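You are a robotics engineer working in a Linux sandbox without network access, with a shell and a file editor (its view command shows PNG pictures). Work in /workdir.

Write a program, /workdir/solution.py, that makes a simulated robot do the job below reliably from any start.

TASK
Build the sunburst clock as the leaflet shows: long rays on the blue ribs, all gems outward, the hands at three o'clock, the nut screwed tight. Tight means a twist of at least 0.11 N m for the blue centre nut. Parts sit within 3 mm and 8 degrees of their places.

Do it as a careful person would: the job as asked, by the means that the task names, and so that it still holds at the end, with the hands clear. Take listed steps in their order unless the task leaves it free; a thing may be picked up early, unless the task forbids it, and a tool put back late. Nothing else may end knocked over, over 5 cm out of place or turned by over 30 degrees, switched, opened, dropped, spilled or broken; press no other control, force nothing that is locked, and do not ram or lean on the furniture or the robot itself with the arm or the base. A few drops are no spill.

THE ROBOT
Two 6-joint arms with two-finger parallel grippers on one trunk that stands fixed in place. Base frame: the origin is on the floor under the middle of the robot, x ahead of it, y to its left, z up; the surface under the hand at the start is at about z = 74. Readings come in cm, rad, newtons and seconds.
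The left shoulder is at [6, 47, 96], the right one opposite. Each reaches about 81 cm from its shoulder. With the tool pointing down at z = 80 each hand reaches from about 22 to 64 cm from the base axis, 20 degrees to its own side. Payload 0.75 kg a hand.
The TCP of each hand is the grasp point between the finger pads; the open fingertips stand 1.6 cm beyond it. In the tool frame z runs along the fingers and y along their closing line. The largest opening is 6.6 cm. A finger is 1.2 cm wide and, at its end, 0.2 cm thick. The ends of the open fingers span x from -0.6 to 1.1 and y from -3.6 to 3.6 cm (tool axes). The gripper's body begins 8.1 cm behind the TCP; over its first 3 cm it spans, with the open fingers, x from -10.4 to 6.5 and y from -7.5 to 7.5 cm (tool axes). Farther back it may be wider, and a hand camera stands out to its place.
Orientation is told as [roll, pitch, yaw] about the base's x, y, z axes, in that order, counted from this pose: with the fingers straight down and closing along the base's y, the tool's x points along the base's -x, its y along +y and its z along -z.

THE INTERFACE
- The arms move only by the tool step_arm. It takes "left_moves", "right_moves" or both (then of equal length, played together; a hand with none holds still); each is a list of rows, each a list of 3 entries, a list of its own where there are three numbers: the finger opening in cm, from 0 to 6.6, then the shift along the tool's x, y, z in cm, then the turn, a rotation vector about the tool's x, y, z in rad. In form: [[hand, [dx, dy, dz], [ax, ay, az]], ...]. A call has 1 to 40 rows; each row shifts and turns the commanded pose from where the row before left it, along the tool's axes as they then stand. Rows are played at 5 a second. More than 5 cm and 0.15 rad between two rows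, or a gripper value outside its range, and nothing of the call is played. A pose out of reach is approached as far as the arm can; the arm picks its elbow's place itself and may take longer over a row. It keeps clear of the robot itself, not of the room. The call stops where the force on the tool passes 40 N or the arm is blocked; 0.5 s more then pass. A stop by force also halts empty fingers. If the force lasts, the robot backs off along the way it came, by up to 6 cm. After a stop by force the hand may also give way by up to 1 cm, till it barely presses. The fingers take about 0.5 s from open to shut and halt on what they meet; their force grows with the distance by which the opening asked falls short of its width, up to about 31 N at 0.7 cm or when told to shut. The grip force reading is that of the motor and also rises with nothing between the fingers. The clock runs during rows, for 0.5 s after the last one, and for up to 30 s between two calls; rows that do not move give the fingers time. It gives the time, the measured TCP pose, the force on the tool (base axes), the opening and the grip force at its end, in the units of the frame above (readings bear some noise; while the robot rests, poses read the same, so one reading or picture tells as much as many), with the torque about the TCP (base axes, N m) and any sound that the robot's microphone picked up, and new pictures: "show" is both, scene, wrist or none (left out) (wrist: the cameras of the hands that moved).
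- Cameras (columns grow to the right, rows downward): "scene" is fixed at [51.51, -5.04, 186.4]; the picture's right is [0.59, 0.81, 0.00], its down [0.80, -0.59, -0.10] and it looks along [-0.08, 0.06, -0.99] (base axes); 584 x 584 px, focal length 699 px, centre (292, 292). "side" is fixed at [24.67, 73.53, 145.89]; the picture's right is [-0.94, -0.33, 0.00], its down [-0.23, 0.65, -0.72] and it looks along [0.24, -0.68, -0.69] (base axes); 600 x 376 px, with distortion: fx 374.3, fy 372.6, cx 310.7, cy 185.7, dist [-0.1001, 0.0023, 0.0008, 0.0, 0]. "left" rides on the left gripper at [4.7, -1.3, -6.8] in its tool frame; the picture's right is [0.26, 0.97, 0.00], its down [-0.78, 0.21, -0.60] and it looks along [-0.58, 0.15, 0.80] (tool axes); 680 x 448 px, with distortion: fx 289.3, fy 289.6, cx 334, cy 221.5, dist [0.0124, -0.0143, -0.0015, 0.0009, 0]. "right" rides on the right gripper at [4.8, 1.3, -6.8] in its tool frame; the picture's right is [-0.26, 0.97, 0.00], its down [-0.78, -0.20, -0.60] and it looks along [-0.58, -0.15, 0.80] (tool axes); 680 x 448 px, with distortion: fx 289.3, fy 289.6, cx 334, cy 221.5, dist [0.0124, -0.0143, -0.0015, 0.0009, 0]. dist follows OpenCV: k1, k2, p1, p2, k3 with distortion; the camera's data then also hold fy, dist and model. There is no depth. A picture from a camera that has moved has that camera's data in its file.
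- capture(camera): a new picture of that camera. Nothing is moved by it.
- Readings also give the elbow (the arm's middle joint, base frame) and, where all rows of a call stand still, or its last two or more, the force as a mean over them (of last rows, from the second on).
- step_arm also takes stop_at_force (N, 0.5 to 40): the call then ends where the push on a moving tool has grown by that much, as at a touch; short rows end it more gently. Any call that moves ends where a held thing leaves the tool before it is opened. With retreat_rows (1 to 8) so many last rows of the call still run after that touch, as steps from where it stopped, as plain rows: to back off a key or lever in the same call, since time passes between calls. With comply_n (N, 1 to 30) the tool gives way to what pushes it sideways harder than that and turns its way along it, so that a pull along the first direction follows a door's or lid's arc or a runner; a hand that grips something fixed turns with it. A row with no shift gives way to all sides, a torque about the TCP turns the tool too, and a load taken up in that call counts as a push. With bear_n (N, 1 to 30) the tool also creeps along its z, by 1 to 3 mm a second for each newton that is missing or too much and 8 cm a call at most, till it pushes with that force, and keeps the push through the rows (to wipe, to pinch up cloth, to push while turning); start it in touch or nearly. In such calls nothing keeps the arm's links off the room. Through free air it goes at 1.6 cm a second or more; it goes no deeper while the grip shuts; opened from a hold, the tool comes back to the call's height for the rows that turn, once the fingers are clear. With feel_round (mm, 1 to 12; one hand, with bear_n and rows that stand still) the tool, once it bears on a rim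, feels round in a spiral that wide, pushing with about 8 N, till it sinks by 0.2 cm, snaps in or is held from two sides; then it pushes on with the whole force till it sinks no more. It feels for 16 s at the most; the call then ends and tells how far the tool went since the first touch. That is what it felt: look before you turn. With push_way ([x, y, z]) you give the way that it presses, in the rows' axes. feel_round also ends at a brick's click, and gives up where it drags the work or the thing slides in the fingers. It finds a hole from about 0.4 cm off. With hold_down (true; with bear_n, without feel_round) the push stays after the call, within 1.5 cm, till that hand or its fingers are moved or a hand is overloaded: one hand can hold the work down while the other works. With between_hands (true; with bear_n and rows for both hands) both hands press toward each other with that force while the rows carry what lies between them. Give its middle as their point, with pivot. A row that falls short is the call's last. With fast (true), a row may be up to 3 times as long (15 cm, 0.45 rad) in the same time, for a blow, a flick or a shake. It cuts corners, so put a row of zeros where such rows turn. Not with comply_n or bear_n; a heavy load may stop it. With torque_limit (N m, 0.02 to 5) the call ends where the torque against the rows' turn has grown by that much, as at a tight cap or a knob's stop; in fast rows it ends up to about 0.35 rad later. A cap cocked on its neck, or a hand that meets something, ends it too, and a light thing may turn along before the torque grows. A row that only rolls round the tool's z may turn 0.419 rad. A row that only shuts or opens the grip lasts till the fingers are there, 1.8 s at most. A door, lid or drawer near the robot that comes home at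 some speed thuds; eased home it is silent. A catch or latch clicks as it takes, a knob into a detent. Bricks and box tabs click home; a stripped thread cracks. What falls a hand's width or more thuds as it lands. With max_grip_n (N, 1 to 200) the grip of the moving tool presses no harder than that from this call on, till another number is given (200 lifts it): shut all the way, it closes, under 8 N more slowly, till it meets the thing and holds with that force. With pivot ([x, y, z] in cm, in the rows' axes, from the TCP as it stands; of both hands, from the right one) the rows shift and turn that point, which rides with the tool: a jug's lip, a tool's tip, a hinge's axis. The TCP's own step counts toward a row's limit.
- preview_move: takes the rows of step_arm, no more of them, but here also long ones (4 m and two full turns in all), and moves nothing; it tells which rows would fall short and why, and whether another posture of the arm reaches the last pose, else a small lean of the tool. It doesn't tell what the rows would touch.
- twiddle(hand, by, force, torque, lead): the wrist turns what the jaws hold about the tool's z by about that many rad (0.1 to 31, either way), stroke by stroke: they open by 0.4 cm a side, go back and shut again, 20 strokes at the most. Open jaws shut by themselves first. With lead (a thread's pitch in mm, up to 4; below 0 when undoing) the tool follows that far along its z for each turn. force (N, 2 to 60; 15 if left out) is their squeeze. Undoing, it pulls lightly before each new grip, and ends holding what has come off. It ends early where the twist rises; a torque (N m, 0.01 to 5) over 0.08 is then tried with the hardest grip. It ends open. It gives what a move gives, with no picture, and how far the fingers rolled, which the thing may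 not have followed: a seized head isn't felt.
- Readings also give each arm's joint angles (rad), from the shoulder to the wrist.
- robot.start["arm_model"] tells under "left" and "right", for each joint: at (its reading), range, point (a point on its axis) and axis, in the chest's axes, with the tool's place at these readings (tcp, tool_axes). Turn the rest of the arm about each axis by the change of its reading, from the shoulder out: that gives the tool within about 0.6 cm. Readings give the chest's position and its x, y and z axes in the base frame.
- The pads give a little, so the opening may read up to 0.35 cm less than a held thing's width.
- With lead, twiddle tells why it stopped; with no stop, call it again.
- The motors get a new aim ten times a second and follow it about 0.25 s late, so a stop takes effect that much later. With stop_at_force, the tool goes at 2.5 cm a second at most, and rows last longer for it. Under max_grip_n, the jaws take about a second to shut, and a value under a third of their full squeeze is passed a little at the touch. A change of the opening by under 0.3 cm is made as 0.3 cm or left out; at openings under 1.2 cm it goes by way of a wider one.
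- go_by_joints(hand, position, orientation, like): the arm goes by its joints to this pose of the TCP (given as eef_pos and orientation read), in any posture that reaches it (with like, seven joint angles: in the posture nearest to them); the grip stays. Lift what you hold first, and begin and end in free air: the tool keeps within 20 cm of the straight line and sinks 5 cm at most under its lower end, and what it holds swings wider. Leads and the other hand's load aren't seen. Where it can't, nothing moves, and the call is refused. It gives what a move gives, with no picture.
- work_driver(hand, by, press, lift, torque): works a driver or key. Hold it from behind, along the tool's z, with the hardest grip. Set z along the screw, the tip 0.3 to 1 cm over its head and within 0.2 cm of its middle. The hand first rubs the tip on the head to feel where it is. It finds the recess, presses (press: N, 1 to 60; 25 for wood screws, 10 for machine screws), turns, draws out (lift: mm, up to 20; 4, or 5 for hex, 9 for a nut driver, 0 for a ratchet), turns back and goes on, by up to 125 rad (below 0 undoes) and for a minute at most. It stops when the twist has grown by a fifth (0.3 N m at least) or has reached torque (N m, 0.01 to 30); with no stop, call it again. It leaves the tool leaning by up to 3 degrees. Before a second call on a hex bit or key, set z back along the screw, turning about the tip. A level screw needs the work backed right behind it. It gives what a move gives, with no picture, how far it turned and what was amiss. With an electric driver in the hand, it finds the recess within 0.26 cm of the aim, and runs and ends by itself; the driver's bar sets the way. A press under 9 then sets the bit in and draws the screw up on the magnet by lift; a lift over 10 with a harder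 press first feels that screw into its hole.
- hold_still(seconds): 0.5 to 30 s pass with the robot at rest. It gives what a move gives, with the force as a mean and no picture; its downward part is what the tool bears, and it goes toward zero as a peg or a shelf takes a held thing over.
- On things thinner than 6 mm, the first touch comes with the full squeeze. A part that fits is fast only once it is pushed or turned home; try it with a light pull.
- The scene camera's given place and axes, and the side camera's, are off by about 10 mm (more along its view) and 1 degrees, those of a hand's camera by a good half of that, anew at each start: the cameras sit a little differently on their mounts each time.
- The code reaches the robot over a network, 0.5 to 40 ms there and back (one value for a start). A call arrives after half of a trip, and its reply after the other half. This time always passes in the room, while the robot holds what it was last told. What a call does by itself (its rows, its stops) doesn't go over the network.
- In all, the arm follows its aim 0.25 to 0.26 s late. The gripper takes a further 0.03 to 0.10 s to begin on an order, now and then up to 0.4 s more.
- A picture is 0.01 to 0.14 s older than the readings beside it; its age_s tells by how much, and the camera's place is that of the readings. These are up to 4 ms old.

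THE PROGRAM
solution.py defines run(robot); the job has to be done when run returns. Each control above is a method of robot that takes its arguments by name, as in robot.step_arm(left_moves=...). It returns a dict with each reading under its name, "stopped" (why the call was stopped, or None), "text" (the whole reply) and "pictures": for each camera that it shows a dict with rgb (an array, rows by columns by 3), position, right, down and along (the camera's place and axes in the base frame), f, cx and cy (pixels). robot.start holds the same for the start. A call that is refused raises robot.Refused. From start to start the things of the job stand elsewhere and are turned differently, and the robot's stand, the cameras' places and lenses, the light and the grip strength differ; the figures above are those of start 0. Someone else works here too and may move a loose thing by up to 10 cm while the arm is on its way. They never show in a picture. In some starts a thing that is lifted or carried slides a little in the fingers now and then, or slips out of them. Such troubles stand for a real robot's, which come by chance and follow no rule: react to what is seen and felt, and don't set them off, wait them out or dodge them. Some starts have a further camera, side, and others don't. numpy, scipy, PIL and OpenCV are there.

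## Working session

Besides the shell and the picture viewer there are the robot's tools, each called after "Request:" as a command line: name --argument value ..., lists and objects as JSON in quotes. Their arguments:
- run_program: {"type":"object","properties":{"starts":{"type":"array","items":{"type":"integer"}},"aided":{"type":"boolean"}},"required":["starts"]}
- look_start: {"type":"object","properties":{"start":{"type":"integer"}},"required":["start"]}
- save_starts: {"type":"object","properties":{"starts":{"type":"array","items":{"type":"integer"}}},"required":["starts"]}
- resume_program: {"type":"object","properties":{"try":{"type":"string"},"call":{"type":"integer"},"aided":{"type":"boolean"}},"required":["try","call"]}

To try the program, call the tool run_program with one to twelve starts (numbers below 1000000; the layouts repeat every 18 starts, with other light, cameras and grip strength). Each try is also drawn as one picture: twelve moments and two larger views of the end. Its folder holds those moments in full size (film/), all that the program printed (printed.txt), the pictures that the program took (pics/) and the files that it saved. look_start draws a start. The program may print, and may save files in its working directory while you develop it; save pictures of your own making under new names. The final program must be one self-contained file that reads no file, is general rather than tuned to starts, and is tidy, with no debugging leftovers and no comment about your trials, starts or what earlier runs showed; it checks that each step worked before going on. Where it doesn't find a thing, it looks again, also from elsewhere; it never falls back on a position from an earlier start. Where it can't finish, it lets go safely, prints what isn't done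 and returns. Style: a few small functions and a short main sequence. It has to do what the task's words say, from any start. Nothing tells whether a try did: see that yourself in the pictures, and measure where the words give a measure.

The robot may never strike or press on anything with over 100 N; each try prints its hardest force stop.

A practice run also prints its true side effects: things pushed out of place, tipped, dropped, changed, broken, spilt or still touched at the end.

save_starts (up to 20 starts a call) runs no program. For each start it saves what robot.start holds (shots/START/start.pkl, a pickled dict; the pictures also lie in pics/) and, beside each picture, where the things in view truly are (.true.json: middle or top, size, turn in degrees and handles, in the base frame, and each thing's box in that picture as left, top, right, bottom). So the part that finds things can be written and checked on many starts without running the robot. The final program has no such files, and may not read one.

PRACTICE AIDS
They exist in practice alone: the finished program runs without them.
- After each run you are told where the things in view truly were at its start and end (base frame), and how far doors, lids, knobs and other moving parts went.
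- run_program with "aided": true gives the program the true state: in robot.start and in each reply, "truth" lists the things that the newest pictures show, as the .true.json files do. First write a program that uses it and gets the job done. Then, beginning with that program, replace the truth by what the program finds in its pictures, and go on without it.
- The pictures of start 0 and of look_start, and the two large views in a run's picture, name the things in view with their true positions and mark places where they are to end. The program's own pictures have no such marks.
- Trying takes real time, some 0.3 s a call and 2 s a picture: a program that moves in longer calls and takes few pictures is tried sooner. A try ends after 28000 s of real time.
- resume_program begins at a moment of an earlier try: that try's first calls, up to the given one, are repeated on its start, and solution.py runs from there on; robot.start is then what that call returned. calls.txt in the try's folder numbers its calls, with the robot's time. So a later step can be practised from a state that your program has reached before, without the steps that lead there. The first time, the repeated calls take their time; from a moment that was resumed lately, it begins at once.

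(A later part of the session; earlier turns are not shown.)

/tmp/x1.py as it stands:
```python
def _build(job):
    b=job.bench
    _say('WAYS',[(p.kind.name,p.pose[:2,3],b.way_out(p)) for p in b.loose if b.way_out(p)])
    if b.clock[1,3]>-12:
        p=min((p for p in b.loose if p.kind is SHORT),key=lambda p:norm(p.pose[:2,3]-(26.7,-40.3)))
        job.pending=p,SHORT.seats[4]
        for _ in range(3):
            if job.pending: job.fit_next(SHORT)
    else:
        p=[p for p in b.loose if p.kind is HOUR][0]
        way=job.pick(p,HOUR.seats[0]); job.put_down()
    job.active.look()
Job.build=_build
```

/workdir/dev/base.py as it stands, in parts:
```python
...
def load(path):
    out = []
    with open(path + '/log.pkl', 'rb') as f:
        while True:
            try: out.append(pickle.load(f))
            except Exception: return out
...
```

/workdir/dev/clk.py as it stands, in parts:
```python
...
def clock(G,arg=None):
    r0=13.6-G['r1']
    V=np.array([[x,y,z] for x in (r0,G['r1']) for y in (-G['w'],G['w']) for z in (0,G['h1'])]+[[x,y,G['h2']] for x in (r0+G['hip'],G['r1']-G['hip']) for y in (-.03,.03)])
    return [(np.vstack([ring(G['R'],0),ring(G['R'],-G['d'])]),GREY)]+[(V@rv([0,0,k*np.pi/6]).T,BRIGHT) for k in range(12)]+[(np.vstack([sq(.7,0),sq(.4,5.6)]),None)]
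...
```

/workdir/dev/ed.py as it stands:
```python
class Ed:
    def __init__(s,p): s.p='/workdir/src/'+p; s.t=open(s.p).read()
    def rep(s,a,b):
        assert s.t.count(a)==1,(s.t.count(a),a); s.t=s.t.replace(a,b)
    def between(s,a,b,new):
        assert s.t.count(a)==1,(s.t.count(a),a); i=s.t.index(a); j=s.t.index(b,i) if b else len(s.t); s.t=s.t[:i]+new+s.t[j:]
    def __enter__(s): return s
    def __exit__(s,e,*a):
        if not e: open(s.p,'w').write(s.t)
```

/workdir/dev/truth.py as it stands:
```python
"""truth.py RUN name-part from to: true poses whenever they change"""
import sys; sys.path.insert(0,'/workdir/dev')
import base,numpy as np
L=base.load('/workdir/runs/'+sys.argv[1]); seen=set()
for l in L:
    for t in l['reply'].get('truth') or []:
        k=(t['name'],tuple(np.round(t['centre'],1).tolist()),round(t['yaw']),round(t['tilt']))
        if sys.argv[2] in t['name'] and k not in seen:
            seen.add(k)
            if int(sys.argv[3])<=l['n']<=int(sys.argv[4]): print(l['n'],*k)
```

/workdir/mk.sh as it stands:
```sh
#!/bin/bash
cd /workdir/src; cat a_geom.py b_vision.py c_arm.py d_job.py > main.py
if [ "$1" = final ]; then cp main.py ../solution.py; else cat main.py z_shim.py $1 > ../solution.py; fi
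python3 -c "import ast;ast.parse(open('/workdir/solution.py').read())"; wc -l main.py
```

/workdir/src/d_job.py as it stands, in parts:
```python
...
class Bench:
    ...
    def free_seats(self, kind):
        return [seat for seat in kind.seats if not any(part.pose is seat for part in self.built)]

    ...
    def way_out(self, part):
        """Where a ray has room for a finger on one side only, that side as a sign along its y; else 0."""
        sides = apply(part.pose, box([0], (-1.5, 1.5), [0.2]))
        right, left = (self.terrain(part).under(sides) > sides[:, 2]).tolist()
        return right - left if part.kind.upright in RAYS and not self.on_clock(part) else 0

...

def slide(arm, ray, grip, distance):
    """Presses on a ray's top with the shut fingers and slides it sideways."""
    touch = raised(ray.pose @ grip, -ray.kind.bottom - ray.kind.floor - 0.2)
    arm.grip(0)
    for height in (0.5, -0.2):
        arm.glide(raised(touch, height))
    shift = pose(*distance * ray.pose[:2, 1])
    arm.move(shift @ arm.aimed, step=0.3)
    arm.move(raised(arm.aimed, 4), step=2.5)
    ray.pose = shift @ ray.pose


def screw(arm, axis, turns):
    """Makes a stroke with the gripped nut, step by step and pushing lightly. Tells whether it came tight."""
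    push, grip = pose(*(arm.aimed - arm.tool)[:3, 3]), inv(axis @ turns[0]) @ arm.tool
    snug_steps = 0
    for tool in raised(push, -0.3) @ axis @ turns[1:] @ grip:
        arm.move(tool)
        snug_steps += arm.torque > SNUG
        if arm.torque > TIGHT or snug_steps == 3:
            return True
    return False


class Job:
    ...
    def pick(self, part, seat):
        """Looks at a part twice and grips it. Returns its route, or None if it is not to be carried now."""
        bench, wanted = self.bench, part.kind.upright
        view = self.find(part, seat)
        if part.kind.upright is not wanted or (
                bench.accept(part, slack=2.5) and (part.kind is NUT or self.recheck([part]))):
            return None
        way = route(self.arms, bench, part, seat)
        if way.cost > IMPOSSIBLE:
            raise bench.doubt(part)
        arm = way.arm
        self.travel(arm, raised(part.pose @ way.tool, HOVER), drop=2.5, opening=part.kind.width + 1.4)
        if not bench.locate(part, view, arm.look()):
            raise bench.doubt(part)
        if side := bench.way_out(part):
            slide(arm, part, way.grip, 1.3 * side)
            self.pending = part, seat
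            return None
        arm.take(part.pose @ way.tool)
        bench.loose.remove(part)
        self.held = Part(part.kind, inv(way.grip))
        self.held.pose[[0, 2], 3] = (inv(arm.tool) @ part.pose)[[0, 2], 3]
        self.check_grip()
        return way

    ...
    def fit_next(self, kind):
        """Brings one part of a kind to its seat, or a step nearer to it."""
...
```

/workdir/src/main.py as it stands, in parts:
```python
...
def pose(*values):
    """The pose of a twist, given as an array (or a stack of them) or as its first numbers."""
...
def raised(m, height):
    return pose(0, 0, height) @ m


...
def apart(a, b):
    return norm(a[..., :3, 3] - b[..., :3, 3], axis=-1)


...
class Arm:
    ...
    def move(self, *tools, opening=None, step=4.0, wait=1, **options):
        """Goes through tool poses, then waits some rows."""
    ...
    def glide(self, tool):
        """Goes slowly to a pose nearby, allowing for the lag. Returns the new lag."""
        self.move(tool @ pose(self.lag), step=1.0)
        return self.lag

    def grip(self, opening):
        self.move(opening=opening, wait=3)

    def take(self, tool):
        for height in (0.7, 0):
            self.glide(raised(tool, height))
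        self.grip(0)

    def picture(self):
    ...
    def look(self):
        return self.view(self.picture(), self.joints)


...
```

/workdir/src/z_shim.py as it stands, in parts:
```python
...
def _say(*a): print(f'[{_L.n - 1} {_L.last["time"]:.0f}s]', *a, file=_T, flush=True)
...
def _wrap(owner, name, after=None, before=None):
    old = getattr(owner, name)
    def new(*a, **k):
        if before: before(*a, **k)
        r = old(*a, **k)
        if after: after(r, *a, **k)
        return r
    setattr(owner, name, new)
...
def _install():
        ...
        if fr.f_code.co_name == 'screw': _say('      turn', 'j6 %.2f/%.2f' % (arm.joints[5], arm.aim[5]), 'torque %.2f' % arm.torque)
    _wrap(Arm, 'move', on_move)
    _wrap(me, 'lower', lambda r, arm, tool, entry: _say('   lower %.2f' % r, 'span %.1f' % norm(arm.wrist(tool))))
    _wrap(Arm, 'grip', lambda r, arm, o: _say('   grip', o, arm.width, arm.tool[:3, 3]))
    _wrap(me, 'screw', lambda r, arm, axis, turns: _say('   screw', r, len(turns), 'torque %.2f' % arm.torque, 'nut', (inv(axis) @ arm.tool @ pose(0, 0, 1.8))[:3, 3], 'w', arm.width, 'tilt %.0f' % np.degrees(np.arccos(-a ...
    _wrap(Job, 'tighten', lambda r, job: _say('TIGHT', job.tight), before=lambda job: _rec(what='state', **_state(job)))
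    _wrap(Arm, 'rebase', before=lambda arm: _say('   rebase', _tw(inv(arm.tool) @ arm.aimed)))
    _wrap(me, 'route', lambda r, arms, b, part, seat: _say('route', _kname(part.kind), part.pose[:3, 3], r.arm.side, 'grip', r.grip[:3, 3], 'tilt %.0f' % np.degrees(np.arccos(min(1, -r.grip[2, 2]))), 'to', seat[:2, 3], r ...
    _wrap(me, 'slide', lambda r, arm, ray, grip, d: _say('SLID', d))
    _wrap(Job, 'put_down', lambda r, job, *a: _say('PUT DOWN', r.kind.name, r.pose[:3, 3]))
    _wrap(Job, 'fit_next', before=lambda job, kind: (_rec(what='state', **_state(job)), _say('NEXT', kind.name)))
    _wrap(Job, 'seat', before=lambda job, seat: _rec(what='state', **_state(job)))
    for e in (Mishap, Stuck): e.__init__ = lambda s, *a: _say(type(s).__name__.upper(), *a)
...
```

```bash
cd /workdir; awk '{n=substr($1,2)+0} n>=32' runs/024_start49/trace.txt | grep -v "fit " | cut -c1-190 | head -40;  python3 dev/truth.py 024_start49 short 1 100; awk '{n=substr($1,2)+0} n>=32' runs/024_start51/trace.txt | cut -c1-170 | head -40
```

```text
[32 67s] adjust [43.22 -6.63 77.27  0.    0.   -0.13] (array([ 0.13, -0.01, -0.27, -0.52,  1.16,  1.86]), array([ 5.31, -1.48, -7.83])) (array([ 0.49,  0.15, -0.26, -2.06,  1.44,  2.75]), ar
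[32 67s] adjust [43.26 -6.6  77.3   0.    0.   -0.12] (array([ 0.17, -0.03, -0.29, -0.53,  1.18,  1.86]), array([ 5.31, -1.48, -7.83])) (array([ 0.47,  0.17, -0.34, -2.04,  1.46,  2.69]), ar
[32 67s] parts 0 built nut(42.0,20.7,15) dial(50.5,-29.8,-170) minute hand(41.8,-43.6,0) hour hand(47.3,-48.8,30) short ray(26.5,-40.3,-90) long ray(55.5,34.7,40) long ray(53.3,18.2,0) long 
[32 67s] WAYS [('short ray', array([ 26.51, -40.35]), -1)]
[32 67s] NEXT short ray
[32 67s] route short ray [ 26.51 -40.35  74.78] right grip [-1.17  0.    1.22] tilt 0 to [-6.8  -3.92] None
[35 84s]    located short ray [ 26.51 -40.48  74.77   0.18   0.09 -90.27] tilt 0
[35 84s] route short ray [ 26.51 -40.48  74.77] right grip [-1.83  0.    1.22] tilt 0 to [-6.8  -3.92] None
[37 94s]    located short ray [ 26.46 -40.49  74.67  -0.3   -0.41 -90.3 ] tilt 0
[38 96s]    grip 0 0.0 [ 26.62 -38.19  77.82]
[39 97s]       glide right [ 26.47 -38.65  77.34] err mm [ 0.8   0.41 -0.2 ] deg [ 0.16 -0.12 -0.27] lag [ 1.88  5.06 -0.02] F [1.6, 0.6, 3.2]
[40 98s]       glide right [ 26.47 -38.65  76.64] err mm [0.63 0.06 1.86] deg [ 0.21 -0.09  0.15] lag [2.49 5.13 1.83] F [-1.1, -0.5, 17.4]
[42 101s] SLID -1.3
[42 101s] NEXT short ray
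[42 101s] route short ray [ 25.16 -40.49  74.67] right grip [-1.96  0.    1.23] tilt 6 to [-6.8  -3.92] None
[44 105s]    located short ray [ 26.43 -40.52  74.8   -0.08  -0.17 -90.22] tilt 0
[44 105s] route short ray [ 26.43 -40.52  74.8 ] right grip [-1.17  0.    1.22] tilt 0 to [-6.8  -3.92] None
[46 116s]    located short ray [ 26.47 -40.5   74.68  -0.13   0.04 -90.43] tilt 0
[47 118s]    grip 0 0.0 [ 26.75 -38.89  77.82]
[48 119s]       glide right [ 26.49 -39.33  77.36] err mm [ 0.56  0.43 -0.19] deg [-0.02 -0.07  0.19] lag [ 3.74  4.92 -0.28] F [1.9, 0.2, 4.0]
[49 120s]       glide right [ 26.49 -39.33  76.66] err mm [ 0.3  -0.28  1.47] deg [ 0.04 -0.16  0.1 ] lag [4.06 4.62 1.18] F [-2.0, -0.1, 22.5]
[51 123s] SLID -1.3
[51 123s] NEXT short ray
[51 123s] route short ray [ 25.17 -40.49  74.68] right grip [-1.96  0.    1.23] tilt 6 to [-6.8  -3.92] None
[53 131s]    located short ray [ 26.49 -40.5   74.78   0.01  -0.21 -90.49] tilt 0
[53 131s] route short ray [ 26.49 -40.5   74.78] right grip [-1.17  0.    1.22] tilt 0 to [-6.8  -3.92] None
[55 142s]    located short ray [ 26.51 -40.47  74.71   0.13  -0.13 -90.41] tilt 0
[56 144s]    grip 0 0.0 [ 26.87 -38.93  77.63]
[57 145s]       glide right [ 26.51 -39.3   77.39] err mm [0.77 1.36 0.48] deg [ 0.17 -0.19  0.34] lag [ 4.54  5.25 -1.29] F [1.2, 0.1, 2.2]
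[58 146s]       glide right [ 26.51 -39.3   76.69] err mm [-0.64  0.24  1.48] deg [-0.16  0.21 -0.04] lag [3.93 5.46 0.16] F [-0.7, 1.6, 12.8]
[60 149s] SLID -1.3
[62 150s]    grip 1.0 0.99 [ 24.78 -39.46  80.89]
[32 66s]       fit sight_fingers held 1 sup 1.00/1.00 sc 206 at [ 0.94 -0.89 -0.7 ] moved [ 0.94 -0.89 -0.7  -0.13  0.1   0.5 ]
[32 66s]       fit sight_fingers held 1 sup 1.00/1.00 sc 167 at [-0.54  0.19  0.57] moved [-0.54  0.19  0.57  0.16 -0.01 -0.52]
[32 66s]       fit calibrate clock 1 sup 0.87/0.87 sc 767 at [ 42.82 -16.08  77.51] moved [-1.68  0.42  0.41 -0.85  2.75 -3.02]
[32 66s]       fit calibrate clock 1 sup 0.92/0.92 sc 694 at [ 42.08 -16.09  76.92] moved [-2.42  0.41 -0.18 -0.56  4.24 -3.41]
[32 66s]       fit calibrate clock 1 sup 0.87/0.87 sc 666 at [ 43.58 -16.07  78.  ] moved [-0.92  0.43  0.9  -2.14  2.07 -1.39]
[32 66s]       fit calibrate clock 1 sup 0.92/0.92 sc 650 at [ 42.22 -16.5   77.31] moved [-2.28 -0.    0.21 -1.4   4.23 -3.53]
[32 66s]       fit calibrate clock 1 sup 0.89/0.89 sc 670 at [ 43.51 -15.48  76.45] moved [-0.99  1.02 -0.65  0.43  3.28 -1.09]
[32 66s]       fit calibrate clock 1 sup 0.99/0.99 sc 544 at [ 42.37 -16.85  77.75] moved [-2.13 -0.35  0.65 -2.32  3.55 -3.62]
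[32 66s]       fit calibrate clock 1 sup 0.98/0.98 sc 758 at [ 42.96 -16.26  77.15] moved [-1.54  0.24  0.05 -0.85  3.21 -3.2 ]
[32 66s]       fit calibrate clock 1 sup 0.94/0.94 sc 698 at [ 43.94 -15.84  77.44] moved [-0.56  0.66  0.34 -0.95 -2.77  3.43]
[32 66s]       fit calibrate clock 1 sup 0.93/0.93 sc 719 at [ 44.05 -16.35  77.09] moved [-0.45  0.15 -0.01 -1.2  -2.75  2.82]
[32 66s]       fit calibrate clock 1 sup 0.88/0.88 sc 659 at [ 43.06 -14.82  77.49] moved [-1.44  1.68  0.39 -0.67 -1.61  4.27]
[32 66s]       fit calibrate clock 1 sup 0.80/0.80 sc 703 at [ 43.81 -16.    77.27] moved [-0.69  0.5   0.17 -1.2  -2.47  3.21]
[32 66s]       fit calibrate clock 1 sup 0.63/0.63 sc 475 at [ 43.24 -16.47  76.68] moved [-1.26  0.03 -0.42 -2.33 -2.75  2.92]
[32 66s]       fit calibrate clock 1 sup 0.79/0.79 sc 663 at [ 43.85 -15.98  77.37] moved [-0.65  0.52  0.27 -1.55 -2.41  3.41]
[32 66s]       fit calibrate clock 1 sup 0.71/0.71 sc 601 at [ 43.81 -16.3   77.3 ] moved [-0.69  0.2   0.2  -2.54 -2.93  2.98]
[32 66s] adjust [ 43.27 -16.51  77.16   0.     0.    -0.69] (array([-2.1 ,  0.61, -0.58,  5.09, -0.55, -4.47]), array([ 3.92, -0.29, -6.1 ])) (array([-1.17, -0.18,  0.08,
[32 66s]       fit calibrate clock 1 sup 0.88/0.88 sc 768 at [ 43.26 -16.49  77.19] moved [-0.01  0.02  0.03  0.28 -0.16  0.14]
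[32 66s]       fit calibrate clock 1 sup 0.93/0.93 sc 698 at [ 43.26 -16.51  77.19] moved [-0.01 -0.01  0.03 -0.    0.12 -0.13]
[32 66s]       fit calibrate clock 1 sup 0.88/0.88 sc 668 at [ 43.29 -16.5   77.09] moved [ 0.02  0.   -0.07 -0.11  0.01  0.06]
[32 66s]       fit calibrate clock 1 sup 0.91/0.91 sc 653 at [ 43.28 -16.51  77.17] moved [ 0.01 -0.01  0.   -0.04  0.21 -0.04]
[32 66s]       fit calibrate clock 1 sup 0.89/0.89 sc 674 at [ 43.27 -16.51  77.18] moved [-0.   -0.    0.01 -0.07  0.08 -0.05]
[32 66s]       fit calibrate clock 1 sup 0.99/0.99 sc 551 at [ 43.26 -16.5   77.14] moved [-0.01  0.01 -0.03 -0.01  0.13  0.03]
[32 66s]       fit calibrate clock 1 sup 0.98/0.98 sc 762 at [ 43.29 -16.52  77.18] moved [ 0.02 -0.01  0.01 -0.02  0.18 -0.04]
[32 66s]       fit calibrate clock 1 sup 0.94/0.94 sc 700 at [ 43.26 -16.5   77.17] moved [-0.01  0.01  0.01  0.09  0.02  0.09]
[32 66s]       fit calibrate clock 1 sup 0.92/0.92 sc 722 at [ 43.27 -16.54  77.19] moved [-0.01 -0.03  0.02  0.03  0.01  0.04]
[32 66s]       fit calibrate clock 1 sup 0.87/0.87 sc 663 at [ 43.3  -16.48  77.08] moved [ 0.03  0.03 -0.09  0.12  0.05  0.02]
[32 66s]       fit calibrate clock 1 sup 0.79/0.79 sc 705 at [ 43.27 -16.51  77.19] moved [-0.   -0.01  0.03 -0.01  0.13 -0.01]
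[32 66s]       fit calibrate clock 1 sup 0.62/0.62 sc 479 at [ 43.3  -16.47  77.11] moved [ 0.03  0.04 -0.05  0.11 -0.14  0.13]
[32 66s]       fit calibrate clock 1 sup 0.81/0.81 sc 664 at [ 43.25 -16.5   77.25] moved [-0.02  0.01  0.09 -0.29 -0.03 -0.03]
[32 66s]       fit calibrate clock 1 sup 0.71/0.71 sc 602 at [ 43.27 -16.54  77.32] moved [-0.01 -0.03  0.16 -0.99  0.   -0.1 ]
[32 66s] adjust [ 43.27 -16.51  77.18   0.     0.    -0.69] (array([-2.11,  0.61, -0.59,  5.11, -0.54, -4.46]), array([ 3.92, -0.29, -6.1 ])) (array([-1.18, -0.17,  0.08,
[32 66s] parts 0 built nut(41.3,19.0,15) dial(50.5,-37.0,120) minute hand(41.3,-53.5,0) hour hand(52.0,-59.5,-35) short ray(26.3,-42.5,-115) long ray(44.5,2.0,65) long ra
[32 66s] WAYS [('short ray', array([ 26.27, -42.46]), -1)]
[32 66s] route hour hand [ 52.02 -59.46  75.08] right grip [0.33 0.   1.8 ] tilt 0 to [0. 0.] None
[34 82s]       fit measure hour hand 1 sup 0.93/0.93 sc 67 at [ 52.09 -59.66  75.07] moved [ 0.06  0.04 -0.01  0.08  0.06 -3.72]
[34 82s]       fit measure hour hand 1 sup 0.95/0.95 sc 67 at [ 52.12 -59.74  74.92] moved [ 0.12 -0.02 -0.18 -1.62  0.24 -3.67]
[34 82s]    located hour hand [ 52.09 -59.66  75.07   0.09   0.03 -33.72] tilt 0
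[34 82s] route hour hand [ 52.09 -59.66  75.07] right grip [0.33 0.   1.8 ] tilt 0 to [0. 0.] None
[36 84s]       fit measure hour hand 2 sup 0.93/0.94 sc 174 at [ 52.13 -59.65  75.06] moved [ 0.03  0.03 -0.02  0.1   0.05 -0.53]
```

```bash
cd /workdir/dev; python3 - <<'EOF'
import base,numpy as np
L=base.load('/workdir/runs/024_start49')
for n in (39,40,41,42,48,49,50,51,57,58,59,60):
    r=L[n]['reply']; print(n,len(L[n]['kw'].get('right_moves',[])),r['right_eef_pos'],r['right_orientation'],r['right_wrist_force'],r['right_opening'],[ (t['centre'],t['yaw'],t['tilt']) for t in r['truth'] if t['centre'][1]<-39 and 'short' in t['name']])
EOF
python3 fv.py 2 2 500 400 024_start49 35 37
```

```text
39 2 [26.78, -38.42, 77.32] [-0.019, -0.016, 1.567] [1.6, 0.6, 3.2] 0.0 [([26.8, -40.4, 74.8], 180.0, 0)]
40 2 [26.77, -38.47, 76.83] [-0.019, -0.016, 1.574] [-1.1, -0.5, 17.4] 0.0 [([26.8, -40.4, 74.8], 180.0, 0)]
41 7 [25.73, -38.43, 76.98] [-0.026, -0.014, 1.572] [4.7, 1.7, -4.7] 0.0 [([26.8, -40.4, 74.8], 180.0, 0)]
42 3 [25.1, -38.48, 80.91] [-0.023, -0.018, 1.58] [-0.4, 0.2, -5.7] 0.0 [([26.8, -40.4, 74.8], 180.0, 0)]
48 2 [26.78, -39.1, 77.34] [0.016, 0.019, -1.569] [1.9, 0.2, 4.0] 0.0 [([26.8, -40.4, 74.8], 180.0, 0)]
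49 2 [26.76, -39.19, 76.81] [0.018, 0.019, -1.571] [-2.0, -0.1, 22.5] 0.0 [([26.8, -40.4, 74.8], 180.0, 0)]
50 7 [25.53, -39.13, 76.89] [0.024, 0.019, -1.574] [4.7, 1.9, -4.2] 0.0 [([26.8, -40.4, 74.8], 180.0, 0)]
51 3 [24.95, -39.17, 80.72] [0.019, 0.024, -1.565] [0.5, 0.9, -5.9] 0.0 [([26.8, -40.4, 74.8], 180.0, 0)]
57 2 [26.83, -38.99, 77.44] [0.023, 0.023, -1.566] [1.2, 0.1, 2.2] 0.0 [([26.8, -40.4, 74.8], 180.0, 0)]
58 2 [26.69, -39.11, 76.84] [0.016, 0.017, -1.573] [-0.7, 1.6, 12.8] 0.0 [([26.8, -40.4, 74.8], 180.0, 0)]
59 7 [25.53, -39.13, 77.09] [0.026, 0.021, -1.571] [4.7, 1.0, -4.0] 0.0 [([26.8, -40.4, 74.8], 180.0, 0)]
60 3 [24.89, -39.18, 80.76] [0.018, 0.025, -1.564] [1.1, 0.2, -5.8] 0.0 [([26.8, -40.4, 74.8], 180.0, 0)]
```

View /workdir/pics/m.png

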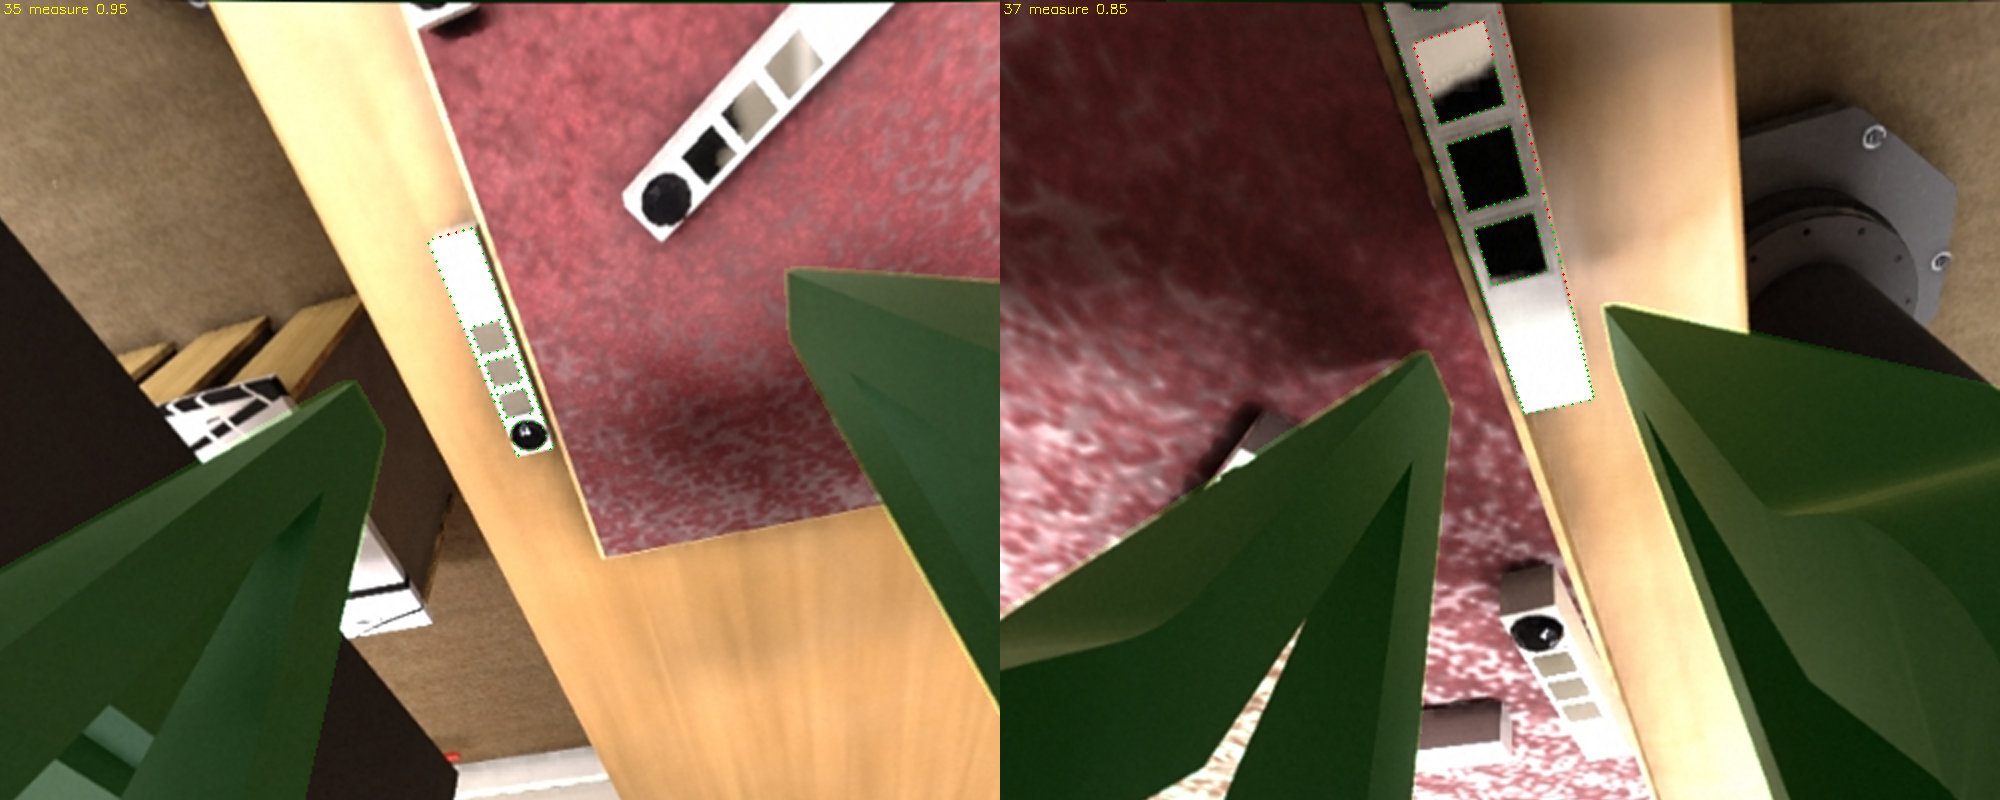

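```bash
cd /workdir; python3 - <<'EOF'
import sys; sys.path.insert(0,'/workdir/dev')
from ed import Ed
with Ed('d_job.py') as e:
    e.rep("""    for height in (0.5, -0.2):
        arm.glide(raised(touch, height))
""","""    for height in (0.7, 0):
        arm.glide(raised(touch, height))
    arm.move(wait=6, bear_n=4)
""")
    e.rep("arm.move(shift @ arm.aimed, step=0.3)","arm.move(shift @ arm.aimed, step=0.08, bear_n=4)")
EOF
./mk.sh /tmp/x1.py
```

```text
1186 main.py
```

Request:
run_program --starts '[49]' --aided true

```text
start 49: the program ran to its end; ended at 156 s after 67 calls; force stops 0; side effects: none; picture: runs/025_start49/film.png
truly, at the start (base frame, cm): long ray middle [55.8, 35.1, 75.8], turned -51.0 degrees; short ray middle [26.8, -40.4, 74.8], turned 180.0 degrees; short ray middle [34.7, -35.6, 75.8], turned 123.0 degrees; long ray middle [53.8, 23.5, 75.8], turned -91.0 degrees; short ray middle [28.4, -28.8, 75.8], turned -177.0 degrees; short ray middle [34.6, -26.5, 75.8], turned -92.0 degrees; long ray middle [53.8, 18.5, 75.8], turned -90.0 degrees; short ray middle [33.9, 31.4, 75.8], turned -25.0 degrees; short ray middle [34.5, 23.5, 75.8], turned -91.0 degrees; long ray middle [57.9, 10.4, 75.8], turned 13.0 degrees; short ray middle [34.5, 18.5, 75.8], turned -92.0 degrees; short ray middle [40.1, 8.9, 75.8], turned -28.0 degrees; clock dial middle [50.7, -29.7, 75.7], turned 104.0 degrees; hour hand middle [48.6, -48.3, 75.4], turned -61.0 degrees; minute hand middle [44.2, -43.5, 75.4], turned -90.0 degrees; blue centre nut middle [42.4, 20.8, 76.1], turned 44.0 degrees
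truly, at the end (base frame, cm): long ray middle [55.8, 35.1, 75.8], turned -51.0 degrees; short ray middle [24.5, -41.0, 74.8], turned 169.0 degrees; short ray middle [34.7, -35.6, 75.8], turned 123.0 degrees; long ray middle [53.8, 23.5, 75.8], turned -91.0 degrees; short ray middle [28.4, -28.8, 75.8], turned -177.0 degrees; short ray middle [34.6, -26.5, 75.8], turned -92.0 degrees; long ray middle [53.8, 18.5, 75.8], turned -90.0 degrees; short ray middle [33.9, 31.4, 75.8], turned -25.0 degrees; short ray middle [34.5, 23.5, 75.8], turned -91.0 degrees; long ray middle [57.9, 10.4, 75.8], turned 13.0 degrees; short ray middle [34.5, 18.5, 75.8], turned -92.0 degrees; short ray middle [40.1, 8.9, 75.8], turned -28.0 degrees; clock dial middle [50.7, -29.7, 75.7], turned 104.0 degrees; hour hand middle [48.6, -48.3, 75.4], turned -61.0 degrees; minute hand middle [44.2, -43.5, 75.4], turned -90.0 degrees; blue centre nut middle [42.4, 20.8, 76.1], turned 44.0 degrees
cpu 19 sim 156.2 calls 68
```

```bash
cd /workdir; awk '{n=substr($1,2)+0} n>=35' runs/025_start49/trace.txt | grep -v "fit " | cut -c1-230 | head -40; cd dev;  python3 - <<'EOF'
import base,numpy as np
L=base.load('/workdir/runs/025_start49')
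for n in range(38,46):
    r=L[n]['reply']
    if 'right_eef_pos' in r: print(n,len(L[n]['kw'].get('right_moves',[])),r['right_eef_pos'],r['right_orientation'],r['right_wrist_force'],r['right_opening'],[ (t['centre'],t['yaw'],t['tilt']) for t in r['truth'] if t['centre'][1]<-39 and 'short' in t['name']])
EOF
```

```text
[35 86s]    located short ray [ 26.5  -40.45  74.77  -0.02  -0.04 -90.2 ] tilt 0
[35 86s] route short ray [ 26.5  -40.45  74.77] right grip [-1.17  0.    1.22] tilt 0 to [-6.8  -3.92] None
[37 90s]    located short ray [ 26.5  -40.48  74.73   0.23   0.11 -90.31] tilt 0
[38 92s]    grip 0 0.0 [ 26.72 -38.68  77.96]
[39 93s]       glide right [ 26.51 -39.32  77.61] err mm [0.3  0.64 0.17] deg [ 0.04 -0.14  0.15] lag [2.45 6.58 1.87] F [2.0, 0.3, 3.1]
[40 94s]       glide right [ 26.51 -39.32  76.91] err mm [ 0.03 -0.44 -0.08] deg [-0.01 -0.12  0.18] lag [2.51 6.13 1.78] F [1.2, 1.1, 3.8]
[43 101s] SLID -1.3
[43 101s] NEXT short ray
[43 101s] route short ray [ 25.2  -40.48  74.73] right grip [-1.96  0.    1.23] tilt 6 to [-6.8  -3.92] None
[45 109s]    located short ray [ 26.43 -40.5   74.75  -0.13  -0.11 -90.34] tilt 0
[45 109s] route short ray [ 26.43 -40.5   74.75] right grip [-1.83  0.    1.22] tilt 0 to [-6.8  -3.92] None
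[47 116s]    located short ray [ 26.45 -40.49  74.7   -0.44  -0.42 -90.31] tilt 1
[48 118s]    grip 0 0.0 [ 26.54 -38.15  76.97]
[49 119s]       glide right [ 26.46 -38.64  77.56] err mm [3.   0.92 3.18] deg [ 0.28 -1.13  0.04] lag [ 3.98  5.85 -4.91] F [3.9, 1.2, -6.0]
[50 120s]       glide right [ 26.46 -38.64  76.86] err mm [-4.14 -1.46 -0.32] deg [-0.41  1.11  0.08] lag [-0.25  4.36 -5.34] F [-3.6, -1.8, 12.2]
[53 127s] SLID -1.3
[53 127s] NEXT short ray
[53 127s] route short ray [ 25.15 -40.48  74.7 ] right grip [-1.96  0.    1.23] tilt 6 to [-6.8  -3.92] None
[55 131s]    located short ray [ 26.39 -40.42  74.76  -0.2   -0.08 -90.25] tilt 0
[55 131s] route short ray [ 26.39 -40.42  74.76] right grip [-1.83  0.    1.22] tilt 0 to [-6.8  -3.92] None
[57 137s]    located short ray [ 26.41 -40.43  74.71  -0.43  -0.58 -90.58] tilt 1
[58 139s]    grip 0 1.17 [ 26.59 -38.28  76.67]
[59 140s]       glide right [ 26.42 -38.59  77.57] err mm [2.85 3.29 3.32] deg [ 0.6  -1.2   0.31] lag [ 4.78  6.03 -7.83] F [3.0, 1.2, -5.3]
[60 142s]       glide right [ 26.42 -38.59  76.87] err mm [-4.5  -1.64 -2.45] deg [-0.67  1.18 -0.58] lag [  0.15   4.29 -10.44] F [0.1, -0.8, 5.2]
[63 149s] SLID -1.3
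[65 150s]    grip 2.17 2.19 [ 24.73 -38.67  80.25]
[67 156s]    rebase [-0.28 -0.23 -2.79  2.13 -0.01  0.47]
38 3 [26.97, -38.5, 77.97] [0.023, 0.036, -1.569] [-0.2, -0.3, 2.3] 0.0 [([26.8, -40.4, 74.8], 180.0, 0)]
39 2 [26.78, -39.07, 77.63] [0.021, 0.025, -1.567] [2.0, 0.3, 3.1] 0.0 [([26.8, -40.4, 74.8], 180.0, 0)]
40 2 [26.76, -39.2, 76.91] [0.021, 0.023, -1.567] [1.2, 1.1, 3.8] 0.0 [([26.8, -40.4, 74.8], 180.0, 0)]
41 6 [26.77, -39.27, 76.85] [0.021, 0.023, -1.565] [0.6, 0.9, 9.2] 0.0 [([26.8, -40.4, 74.8], 180.0, 0)]
42 18 [26.5, -39.1, 76.86] [0.054, 0.033, -1.576] [6.8, -0.4, 7.0] 0.0 [([26.7, -40.4, 74.8], 180.0, 0)]
43 3 [25.45, -39.26, 80.45] [0.028, 0.035, -1.566] [1.8, 0.6, -5.3] 0.0 [([26.7, -40.4, 74.8], 180.0, 0)]
44 38 [23.56, -40.9, 83.88] [0.08, 0.044, 1.59] [0.7, 0.2, 3.4] 6.6 [([26.7, -40.4, 74.8], 180.0, 0)]
```

```bash
cd /workdir; python3 - <<'EOF'
import sys; sys.path.insert(0,'/workdir/dev')
from ed import Ed
with Ed('d_job.py') as e:
    e.between("def slide(arm","def screw(",'''def draw_out(arm, ray, grip, distance):
    """Pinches a ray by its top edges, draws it sideways and lets go."""
    arm.take(raised(ray.pose @ grip, -ray.kind.bottom - ray.kind.floor - 0.45))
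    shift = pose(*distance * ray.pose[:2, 1])
    arm.move(shift @ arm.aimed, step=0.3)
    arm.grip(ray.kind.width + 1.0)
    arm.move(raised(arm.aimed, 4), step=2.5)
    ray.pose = shift @ ray.pose


''')
    e.rep("slide(arm, part, way.grip, 1.3 * side)","draw_out(arm, part, way.grip, 1.3 * side)")
with Ed('z_shim.py') as e:
    e.rep("_wrap(me, 'slide'","_wrap(me, 'draw_out'")
EOF
cat > /tmp/x1.py <<'EOF'
def _build(job):
    b=job.bench
    P=[p for p in b.loose if b.way_out(p)]
    _say('WAYS',[(p.kind.name,p.pose[:2,3],b.way_out(p)) for p in P])
    for p in P[:2]:
        job.pending=p,min(b.free_seats(p.kind),key=lambda s:apart(b.clock@s,p.pose))
        for _ in range(3):
            if job.pending: job.fit_next(p.kind.upright)
    job.active.look()
Job.build=_build
EOF
./mk.sh /tmp/x1.py
```

```text
1183 main.py
```

Request:
run_program --starts '[49,67,51]' --aided true

```text
start 49: the program ran to its end; ended at 125 s after 52 calls; force stops 1, the hardest at 59 N; side effects: none; picture: runs/026_start49/film.png
truly, at the start (base frame, cm): long ray middle [55.8, 35.1, 75.8], turned -51.0 degrees; short ray middle [26.8, -40.4, 74.8], turned 180.0 degrees; short ray middle [34.7, -35.6, 75.8], turned 123.0 degrees; long ray middle [53.8, 23.5, 75.8], turned -91.0 degrees; short ray middle [28.4, -28.8, 75.8], turned -177.0 degrees; short ray middle [34.6, -26.5, 75.8], turned -92.0 degrees; long ray middle [53.8, 18.5, 75.8], turned -90.0 degrees; short ray middle [33.9, 31.4, 75.8], turned -25.0 degrees; short ray middle [34.5, 23.5, 75.8], turned -91.0 degrees; long ray middle [57.9, 10.4, 75.8], turned 13.0 degrees; short ray middle [34.5, 18.5, 75.8], turned -92.0 degrees; short ray middle [40.1, 8.9, 75.8], turned -28.0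 degrees; clock dial middle [50.7, -29.7, 75.7], turned 104.0 degrees; hour hand middle [48.6, -48.3, 75.4], turned -61.0 degrees; minute hand middle [44.2, -43.5, 75.4], turned -90.0 degrees; blue centre nut middle [42.4, 20.8, 76.1], turned 44.0 degrees
truly, at the end (base frame, cm): long ray middle [55.8, 35.1, 75.8], turned -51.0 degrees; short ray middle [25.9, -40.2, 74.8], turned 178.0 degrees; short ray middle [34.7, -35.6, 75.8], turned 123.0 degrees; long ray middle [53.8, 23.5, 75.8], turned -91.0 degrees; short ray middle [28.4, -28.8, 75.8], turned -177.0 degrees; short ray middle [34.6, -26.5, 75.8], turned -92.0 degrees; long ray middle [53.8, 18.5, 75.8], turned -90.0 degrees; short ray middle [33.9, 31.4, 75.8], turned -25.0 degrees; short ray middle [34.5, 23.5, 75.8], turned -91.0 degrees; long ray middle [57.9, 10.4, 75.8], turned 13.0 degrees; short ray middle [34.5, 18.5, 75.8], turned -92.0 degrees; short ray middle [40.1, 8.9, 75.8], turned -28.0 degrees; clock dial middle [50.7, -29.7, 75.7], turned 104.0 degrees; hour hand middle [48.6, -48.3, 75.4], turned -61.0 degrees; minute hand middle [44.2, -43.5, 75.4], turned -90.0 degrees; blue centre nut middle [42.4, 20.8, 76.1], turned 44.0 degrees
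Stopped because stopped in row 2 (right hand): the force on the tool passed its limit at 59 N (the readings are from after the stop); the commanded pose is now the measured one. Not done: fit the long ray, fit the long ray, fit the long ray, fit the long ray, fit the short ray, fit the short ray, fit the short ray, fit the short ray, fit the short ray, fit the short ray, fit the short ray, fit the short ray, fit the dial, fit the hour hand, fit the minute hand, fit the nut, tighten the nut
cpu 17 sim 125.1 calls 53

start 67: the program ran to its end; ended at 109 s after 43 calls; force stops 1, the hardest at 40 N; side effects: none; picture: runs/026_start67/film.png
truly, at the start (base frame, cm): long ray middle [55.8, 35.1, 75.8], turned -51.0 degrees; short ray middle [26.7, -40.4, 74.8], turned 180.0 degrees; short ray middle [34.7, -35.6, 75.8], turned 123.0 degrees; long ray middle [53.8, 23.5, 75.8], turned -91.0 degrees; short ray middle [28.4, -28.8, 75.8], turned -177.0 degrees; short ray middle [34.5, -26.5, 75.8], turned -92.0 degrees; long ray middle [53.8, 18.5, 75.8], turned -90.0 degrees; short ray middle [33.9, 31.4, 75.8], turned -25.0 degrees; short ray middle [34.5, 23.5, 75.8], turned -91.0 degrees; long ray middle [58.0, 10.3, 75.8], turned 13.0 degrees; short ray middle [34.5, 18.5, 75.8], turned -92.0 degrees; short ray middle [40.1, 8.9, 75.8], turned -28.0 degrees; clock dial middle [50.7, -29.7, 75.7], turned 104.0 degrees; hour hand middle [48.6, -48.3, 75.4], turned -61.0 degrees; minute hand middle [44.2, -43.5, 75.4], turned -90.0 degrees; blue centre nut middle [42.4, 20.8, 76.1], turned 44.0 degrees
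truly, at the end (base frame, cm): long ray middle [55.8, 35.1, 75.8], turned -51.0 degrees; short ray middle [26.8, -40.4, 74.8], turned -180.0 degrees; short ray middle [34.7, -35.6, 75.8], turned 123.0 degrees; long ray middle [53.8, 23.5, 75.8], turned -91.0 degrees; short ray middle [28.4, -28.8, 75.8], turned -177.0 degrees; short ray middle [34.6, -26.5, 75.8], turned -92.0 degrees; long ray middle [53.8, 18.5, 75.8], turned -90.0 degrees; short ray middle [33.9, 31.4, 75.8], turned -25.0 degrees; short ray middle [34.6, 23.5, 75.8], turned -91.0 degrees; long ray middle [58.0, 10.4, 75.8], turned 13.0 degrees; short ray middle [34.6, 18.5, 75.8], turned -92.0 degrees; short ray middle [40.1, 8.9, 75.8], turned -28.0 degrees; clock dial middle [50.7, -29.7, 75.7], turned 104.0 degrees; hour hand middle [48.6, -48.3, 75.4], turned -61.0 degrees; minute hand middle [44.2, -43.5, 75.4], turned -90.0 degrees; blue centre nut middle [42.4, 20.8, 76.1], turned 44.0 degrees
Stopped because stopped in row 1 (right hand): the force on the tool passed its limit at 40 N (the readings are from after the stop); the commanded pose is now the measured one. Not done: fit the long ray, fit the long ray, fit the long ray, fit the long ray, fit the short ray, fit the short ray, fit the short ray, fit the short ray, fit the short ray, fit the short ray, fit the short ray, fit the short ray, fit the dial, fit the hour hand, fit the minute hand, fit the nut, tighten the nut
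cpu 14 sim 108.6 calls 44

start 51: the program ran to its end; ended at 113 s after 52 calls; force stops 0; side effects: none; picture: runs/026_start51/film.png
truly, at the start (base frame, cm): long ray middle [50.9, 26.8, 75.8], turned -177.0 degrees; short ray middle [29.4, -53.3, 75.8], turned 68.0 degrees; short ray middle [37.4, -46.9, 75.8], turned 7.0 degrees; long ray middle [56.3, 17.2, 75.8], turned 157.0 degrees; short ray middle [27.0, -42.7, 75.6], turned 154.0 degrees; short ray middle [38.1, -32.7, 75.8], turned -106.0 degrees; long ray middle [53.8, 8.5, 75.8], turned -90.0 degrees; short ray middle [32.6, 26.0, 75.8], turned 119.0 degrees; short ray middle [30.0, 13.9, 75.8], turned 51.0 degrees; long ray middle [44.5, 2.1, 75.8], turned -25.0 degrees; short ray middle [34.5, 8.5, 75.8], turned -92.0 degrees; short ray middle [37.4, 0.2, 75.8], turned 127.0 degrees; clock dial middle [50.9, -36.9, 75.7], turned 173.0 degrees; hour hand middle [53.7, -60.1, 75.4], turned -123.0 degrees; minute hand middle [44.2, -53.5, 75.4], turned -90.0 degrees; blue centre nut middle [41.3, 19.1, 76.1], turned 25.0 degrees
truly, at the end (base frame, cm): long ray middle [50.9, 26.8, 75.8], turned -177.0 degrees; short ray middle [29.4, -53.3, 75.8], turned 68.0 degrees; short ray middle [37.4, -46.9, 75.8], turned 7.0 degrees; long ray middle [56.3, 17.2, 75.8], turned 157.0 degrees; short ray middle [39.6, -23.3, 77.9], turned 151.0 degrees; short ray middle [38.1, -32.7, 75.8], turned -106.0 degrees; long ray middle [53.8, 8.5, 75.8], turned -90.0 degrees; short ray middle [32.6, 26.0, 75.8], turned 119.0 degrees; short ray middle [30.0, 13.9, 75.8], turned 51.0 degrees; long ray middle [44.5, 2.1, 75.8], turned -25.0 degrees; short ray middle [34.5, 8.5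, 75.8], turned -92.0 degrees; short ray middle [37.4, 0.2, 75.8], turned 127.0 degrees; clock dial middle [50.9, -36.9, 75.7], turned 173.0 degrees; hour hand middle [53.7, -60.1, 75.4], turned -123.0 degrees; minute hand middle [44.2, -53.5, 75.4], turned -90.0 degrees; blue centre nut middle [41.3, 19.1, 76.1], turned 25.0 degrees
cpu 15 sim 113.1 calls 53
```

```bash
cd /workdir; for r in runs/026*; do echo $r; awk '{n=substr($1,2)+0} n>=32' $r/trace.txt | grep -v "fit \|adjust\|parts\|stage\|route" | cut -c1-175 | head -34; done
```

```text
runs/026_start49
[32 67s] WAYS [('short ray', array([ 26.47, -40.38]), -1)]
[32 67s] NEXT short ray
[35 86s]    located short ray [ 26.42 -40.46  74.81   0.03  -0.01 -90.41] tilt 0
[37 96s]    located short ray [ 26.41 -40.51  74.71  -0.3   -0.23 -90.48] tilt 0
[38 98s]       glide right [ 26.42 -38.67  77.33] err mm [-0.91  0.11  0.16] deg [0.23 0.18 0.04] lag [ 0.47  3.33 -0.07] F [0.3, -0.3, 4.3]
[39 99s]       glide right [ 26.42 -38.67  76.63] err mm [-1.15 -0.73  0.48] deg [-0.32  0.27 -0.11] lag [-0.67  2.6   0.39] F [-2.3, -2.1, 8.7]
[40 100s]    grip 0 1.17 [ 26.41 -38.68  76.68]
[42 104s]    grip 2.3 2.28 [ 25.56 -38.5   77.05]
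[43 105s] SLID -1.3
[43 105s] NEXT short ray
[45 108s]    located short ray [ 25.55 -40.34  74.83  -0.14  -0.12 -91.48] tilt 0
[47 114s]    located short ray [ 25.59 -40.31  74.65  -0.09  -0.29 -91.63] tilt 0
[48 116s]       glide right [ 25.76 -38.48  76.56] err mm [1.23 1.78 2.36] deg [ 0.34 -0.37 -0.13] lag [5.01 6.36 3.53] F [-0.5, -0.8, 20.1]
[49 117s] !! step_arm stopped in row 2 (right hand): the force on the tool passed its limit at 59 N (the readings are from after the stop); the commanded pose is now the measu
[49 117s]    rebase [ 0.85  0.47  1.34 -1.1   1.63 -0.47]
[49 117s] MISHAP stopped in row 2 (right hand): the force on the tool passed its limit at 59 N (the readings are from after the stop); the commanded pose is now the measured o
[50 118s] !! step_arm None ['stops so far: 1, the hardest at 59 N']
[50 118s]    grip 3.64 3.54 [ 25.79 -38.29  76.81]
[51 120s] !! step_arm None ['stops so far: 1, the hardest at 59 N']
[52 125s] !! step_arm None ['stops so far: 1, the hardest at 59 N']
runs/026_start51
[32 66s] WAYS [('short ray', array([ 26.28, -42.47]), -1)]
[32 66s] NEXT short ray
[34 80s]    located short ray [  26.51  -42.54   75.22   12.16   -1.86 -113.42] tilt 10
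[36 86s]    located short ray [  26.62  -42.57   75.39   21.96  -14.73 -112.72] tilt 22
[37 87s]       glide right [ 27.12 -40.59  77.56] err mm [1.23 0.18 0.24] deg [-0.33 -0.19 -0.01] lag [2.85 3.82 1.95] F [1.1, 1.2, 2.3]
[38 88s]       glide right [ 27.12 -40.59  76.86] err mm [-0.1   0.79 -0.23] deg [-0.09  0.13  0.17] lag [2.76 4.59 1.74] F [-0.3, 1.4, 3.3]
[39 90s]    grip 0 1.2 [ 27.04 -40.51  76.75]
[42 96s]       glide right [ 40.38 -21.33  80.68] err mm [-0.26 -0.38  0.17] deg [-0.27  0.06 -0.05] lag [1.64 2.31 3.38] F [6.9, 5.6, -3.3]
[43 97s]       glide right [ 40.38 -21.33  80.08] err mm [-0.18  0.26 -0.55] deg [ 0.3  -0.21  0.17] lag [1.45 2.56 2.84] F [0.2, -0.1, 3.2]
[45 102s]    lower -0.05 span 47.7
[46 103s]    grip 2.3 2.27 [ 40.35 -21.24  78.81]
[48 105s] BUILT short ray 1 1.5
[50 107s]    grip 3.3 3.3 [ 40.15 -21.36  83.37]
runs/026_start67
[32 68s] WAYS [('short ray', array([ 26.6, -39.9]), -1)]
[32 68s] NEXT short ray
[35 87s]    located short ray [ 26.26 -40.56  74.53  -0.08  -0.01 -90.79] tilt 0
[37 97s]    located short ray [ 26.26 -40.52  74.53  -0.43  -0.23 -90.46] tilt 0
[38 98s]       glide right [ 26.28 -38.69  77.15] err mm [2.67 1.27 2.98] deg [ 0.28 -0.48 -0.09] lag [2.51 5.61 4.86] F [5.6, 1.3, -4.2]
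[39 100s]       glide right [ 26.28 -38.69  76.45] err mm [-0.31 -0.13  0.67] deg [ 0.06 -0.41 -0.05] lag [2.23 5.51 5.49] F [-4.6, -3.2, 31.5]
[40 100s] !! step_arm stopped in row 1 (right hand): the force on the tool passed its limit at 40 N (the readings are from after the stop); the commanded pose is now the measu
[40 100s]    rebase [ 0.57  0.4   0.58 -1.16  1.46 -0.51]
[40 100s] MISHAP stopped in row 1 (right hand): the force on the tool passed its limit at 40 N (the readings are from after the stop); the commanded pose is now the measured o
[41 102s] !! step_arm None ['stops so far: 1, the hardest at 40 N']
[41 102s]    grip 2.19 2.2 [ 26.41 -38.64  76.56]
[42 103s] !! step_arm None ['stops so far: 1, the hardest at 40 N']
[43 109s] !! step_arm None ['stops so far: 1, the hardest at 40 N']
```

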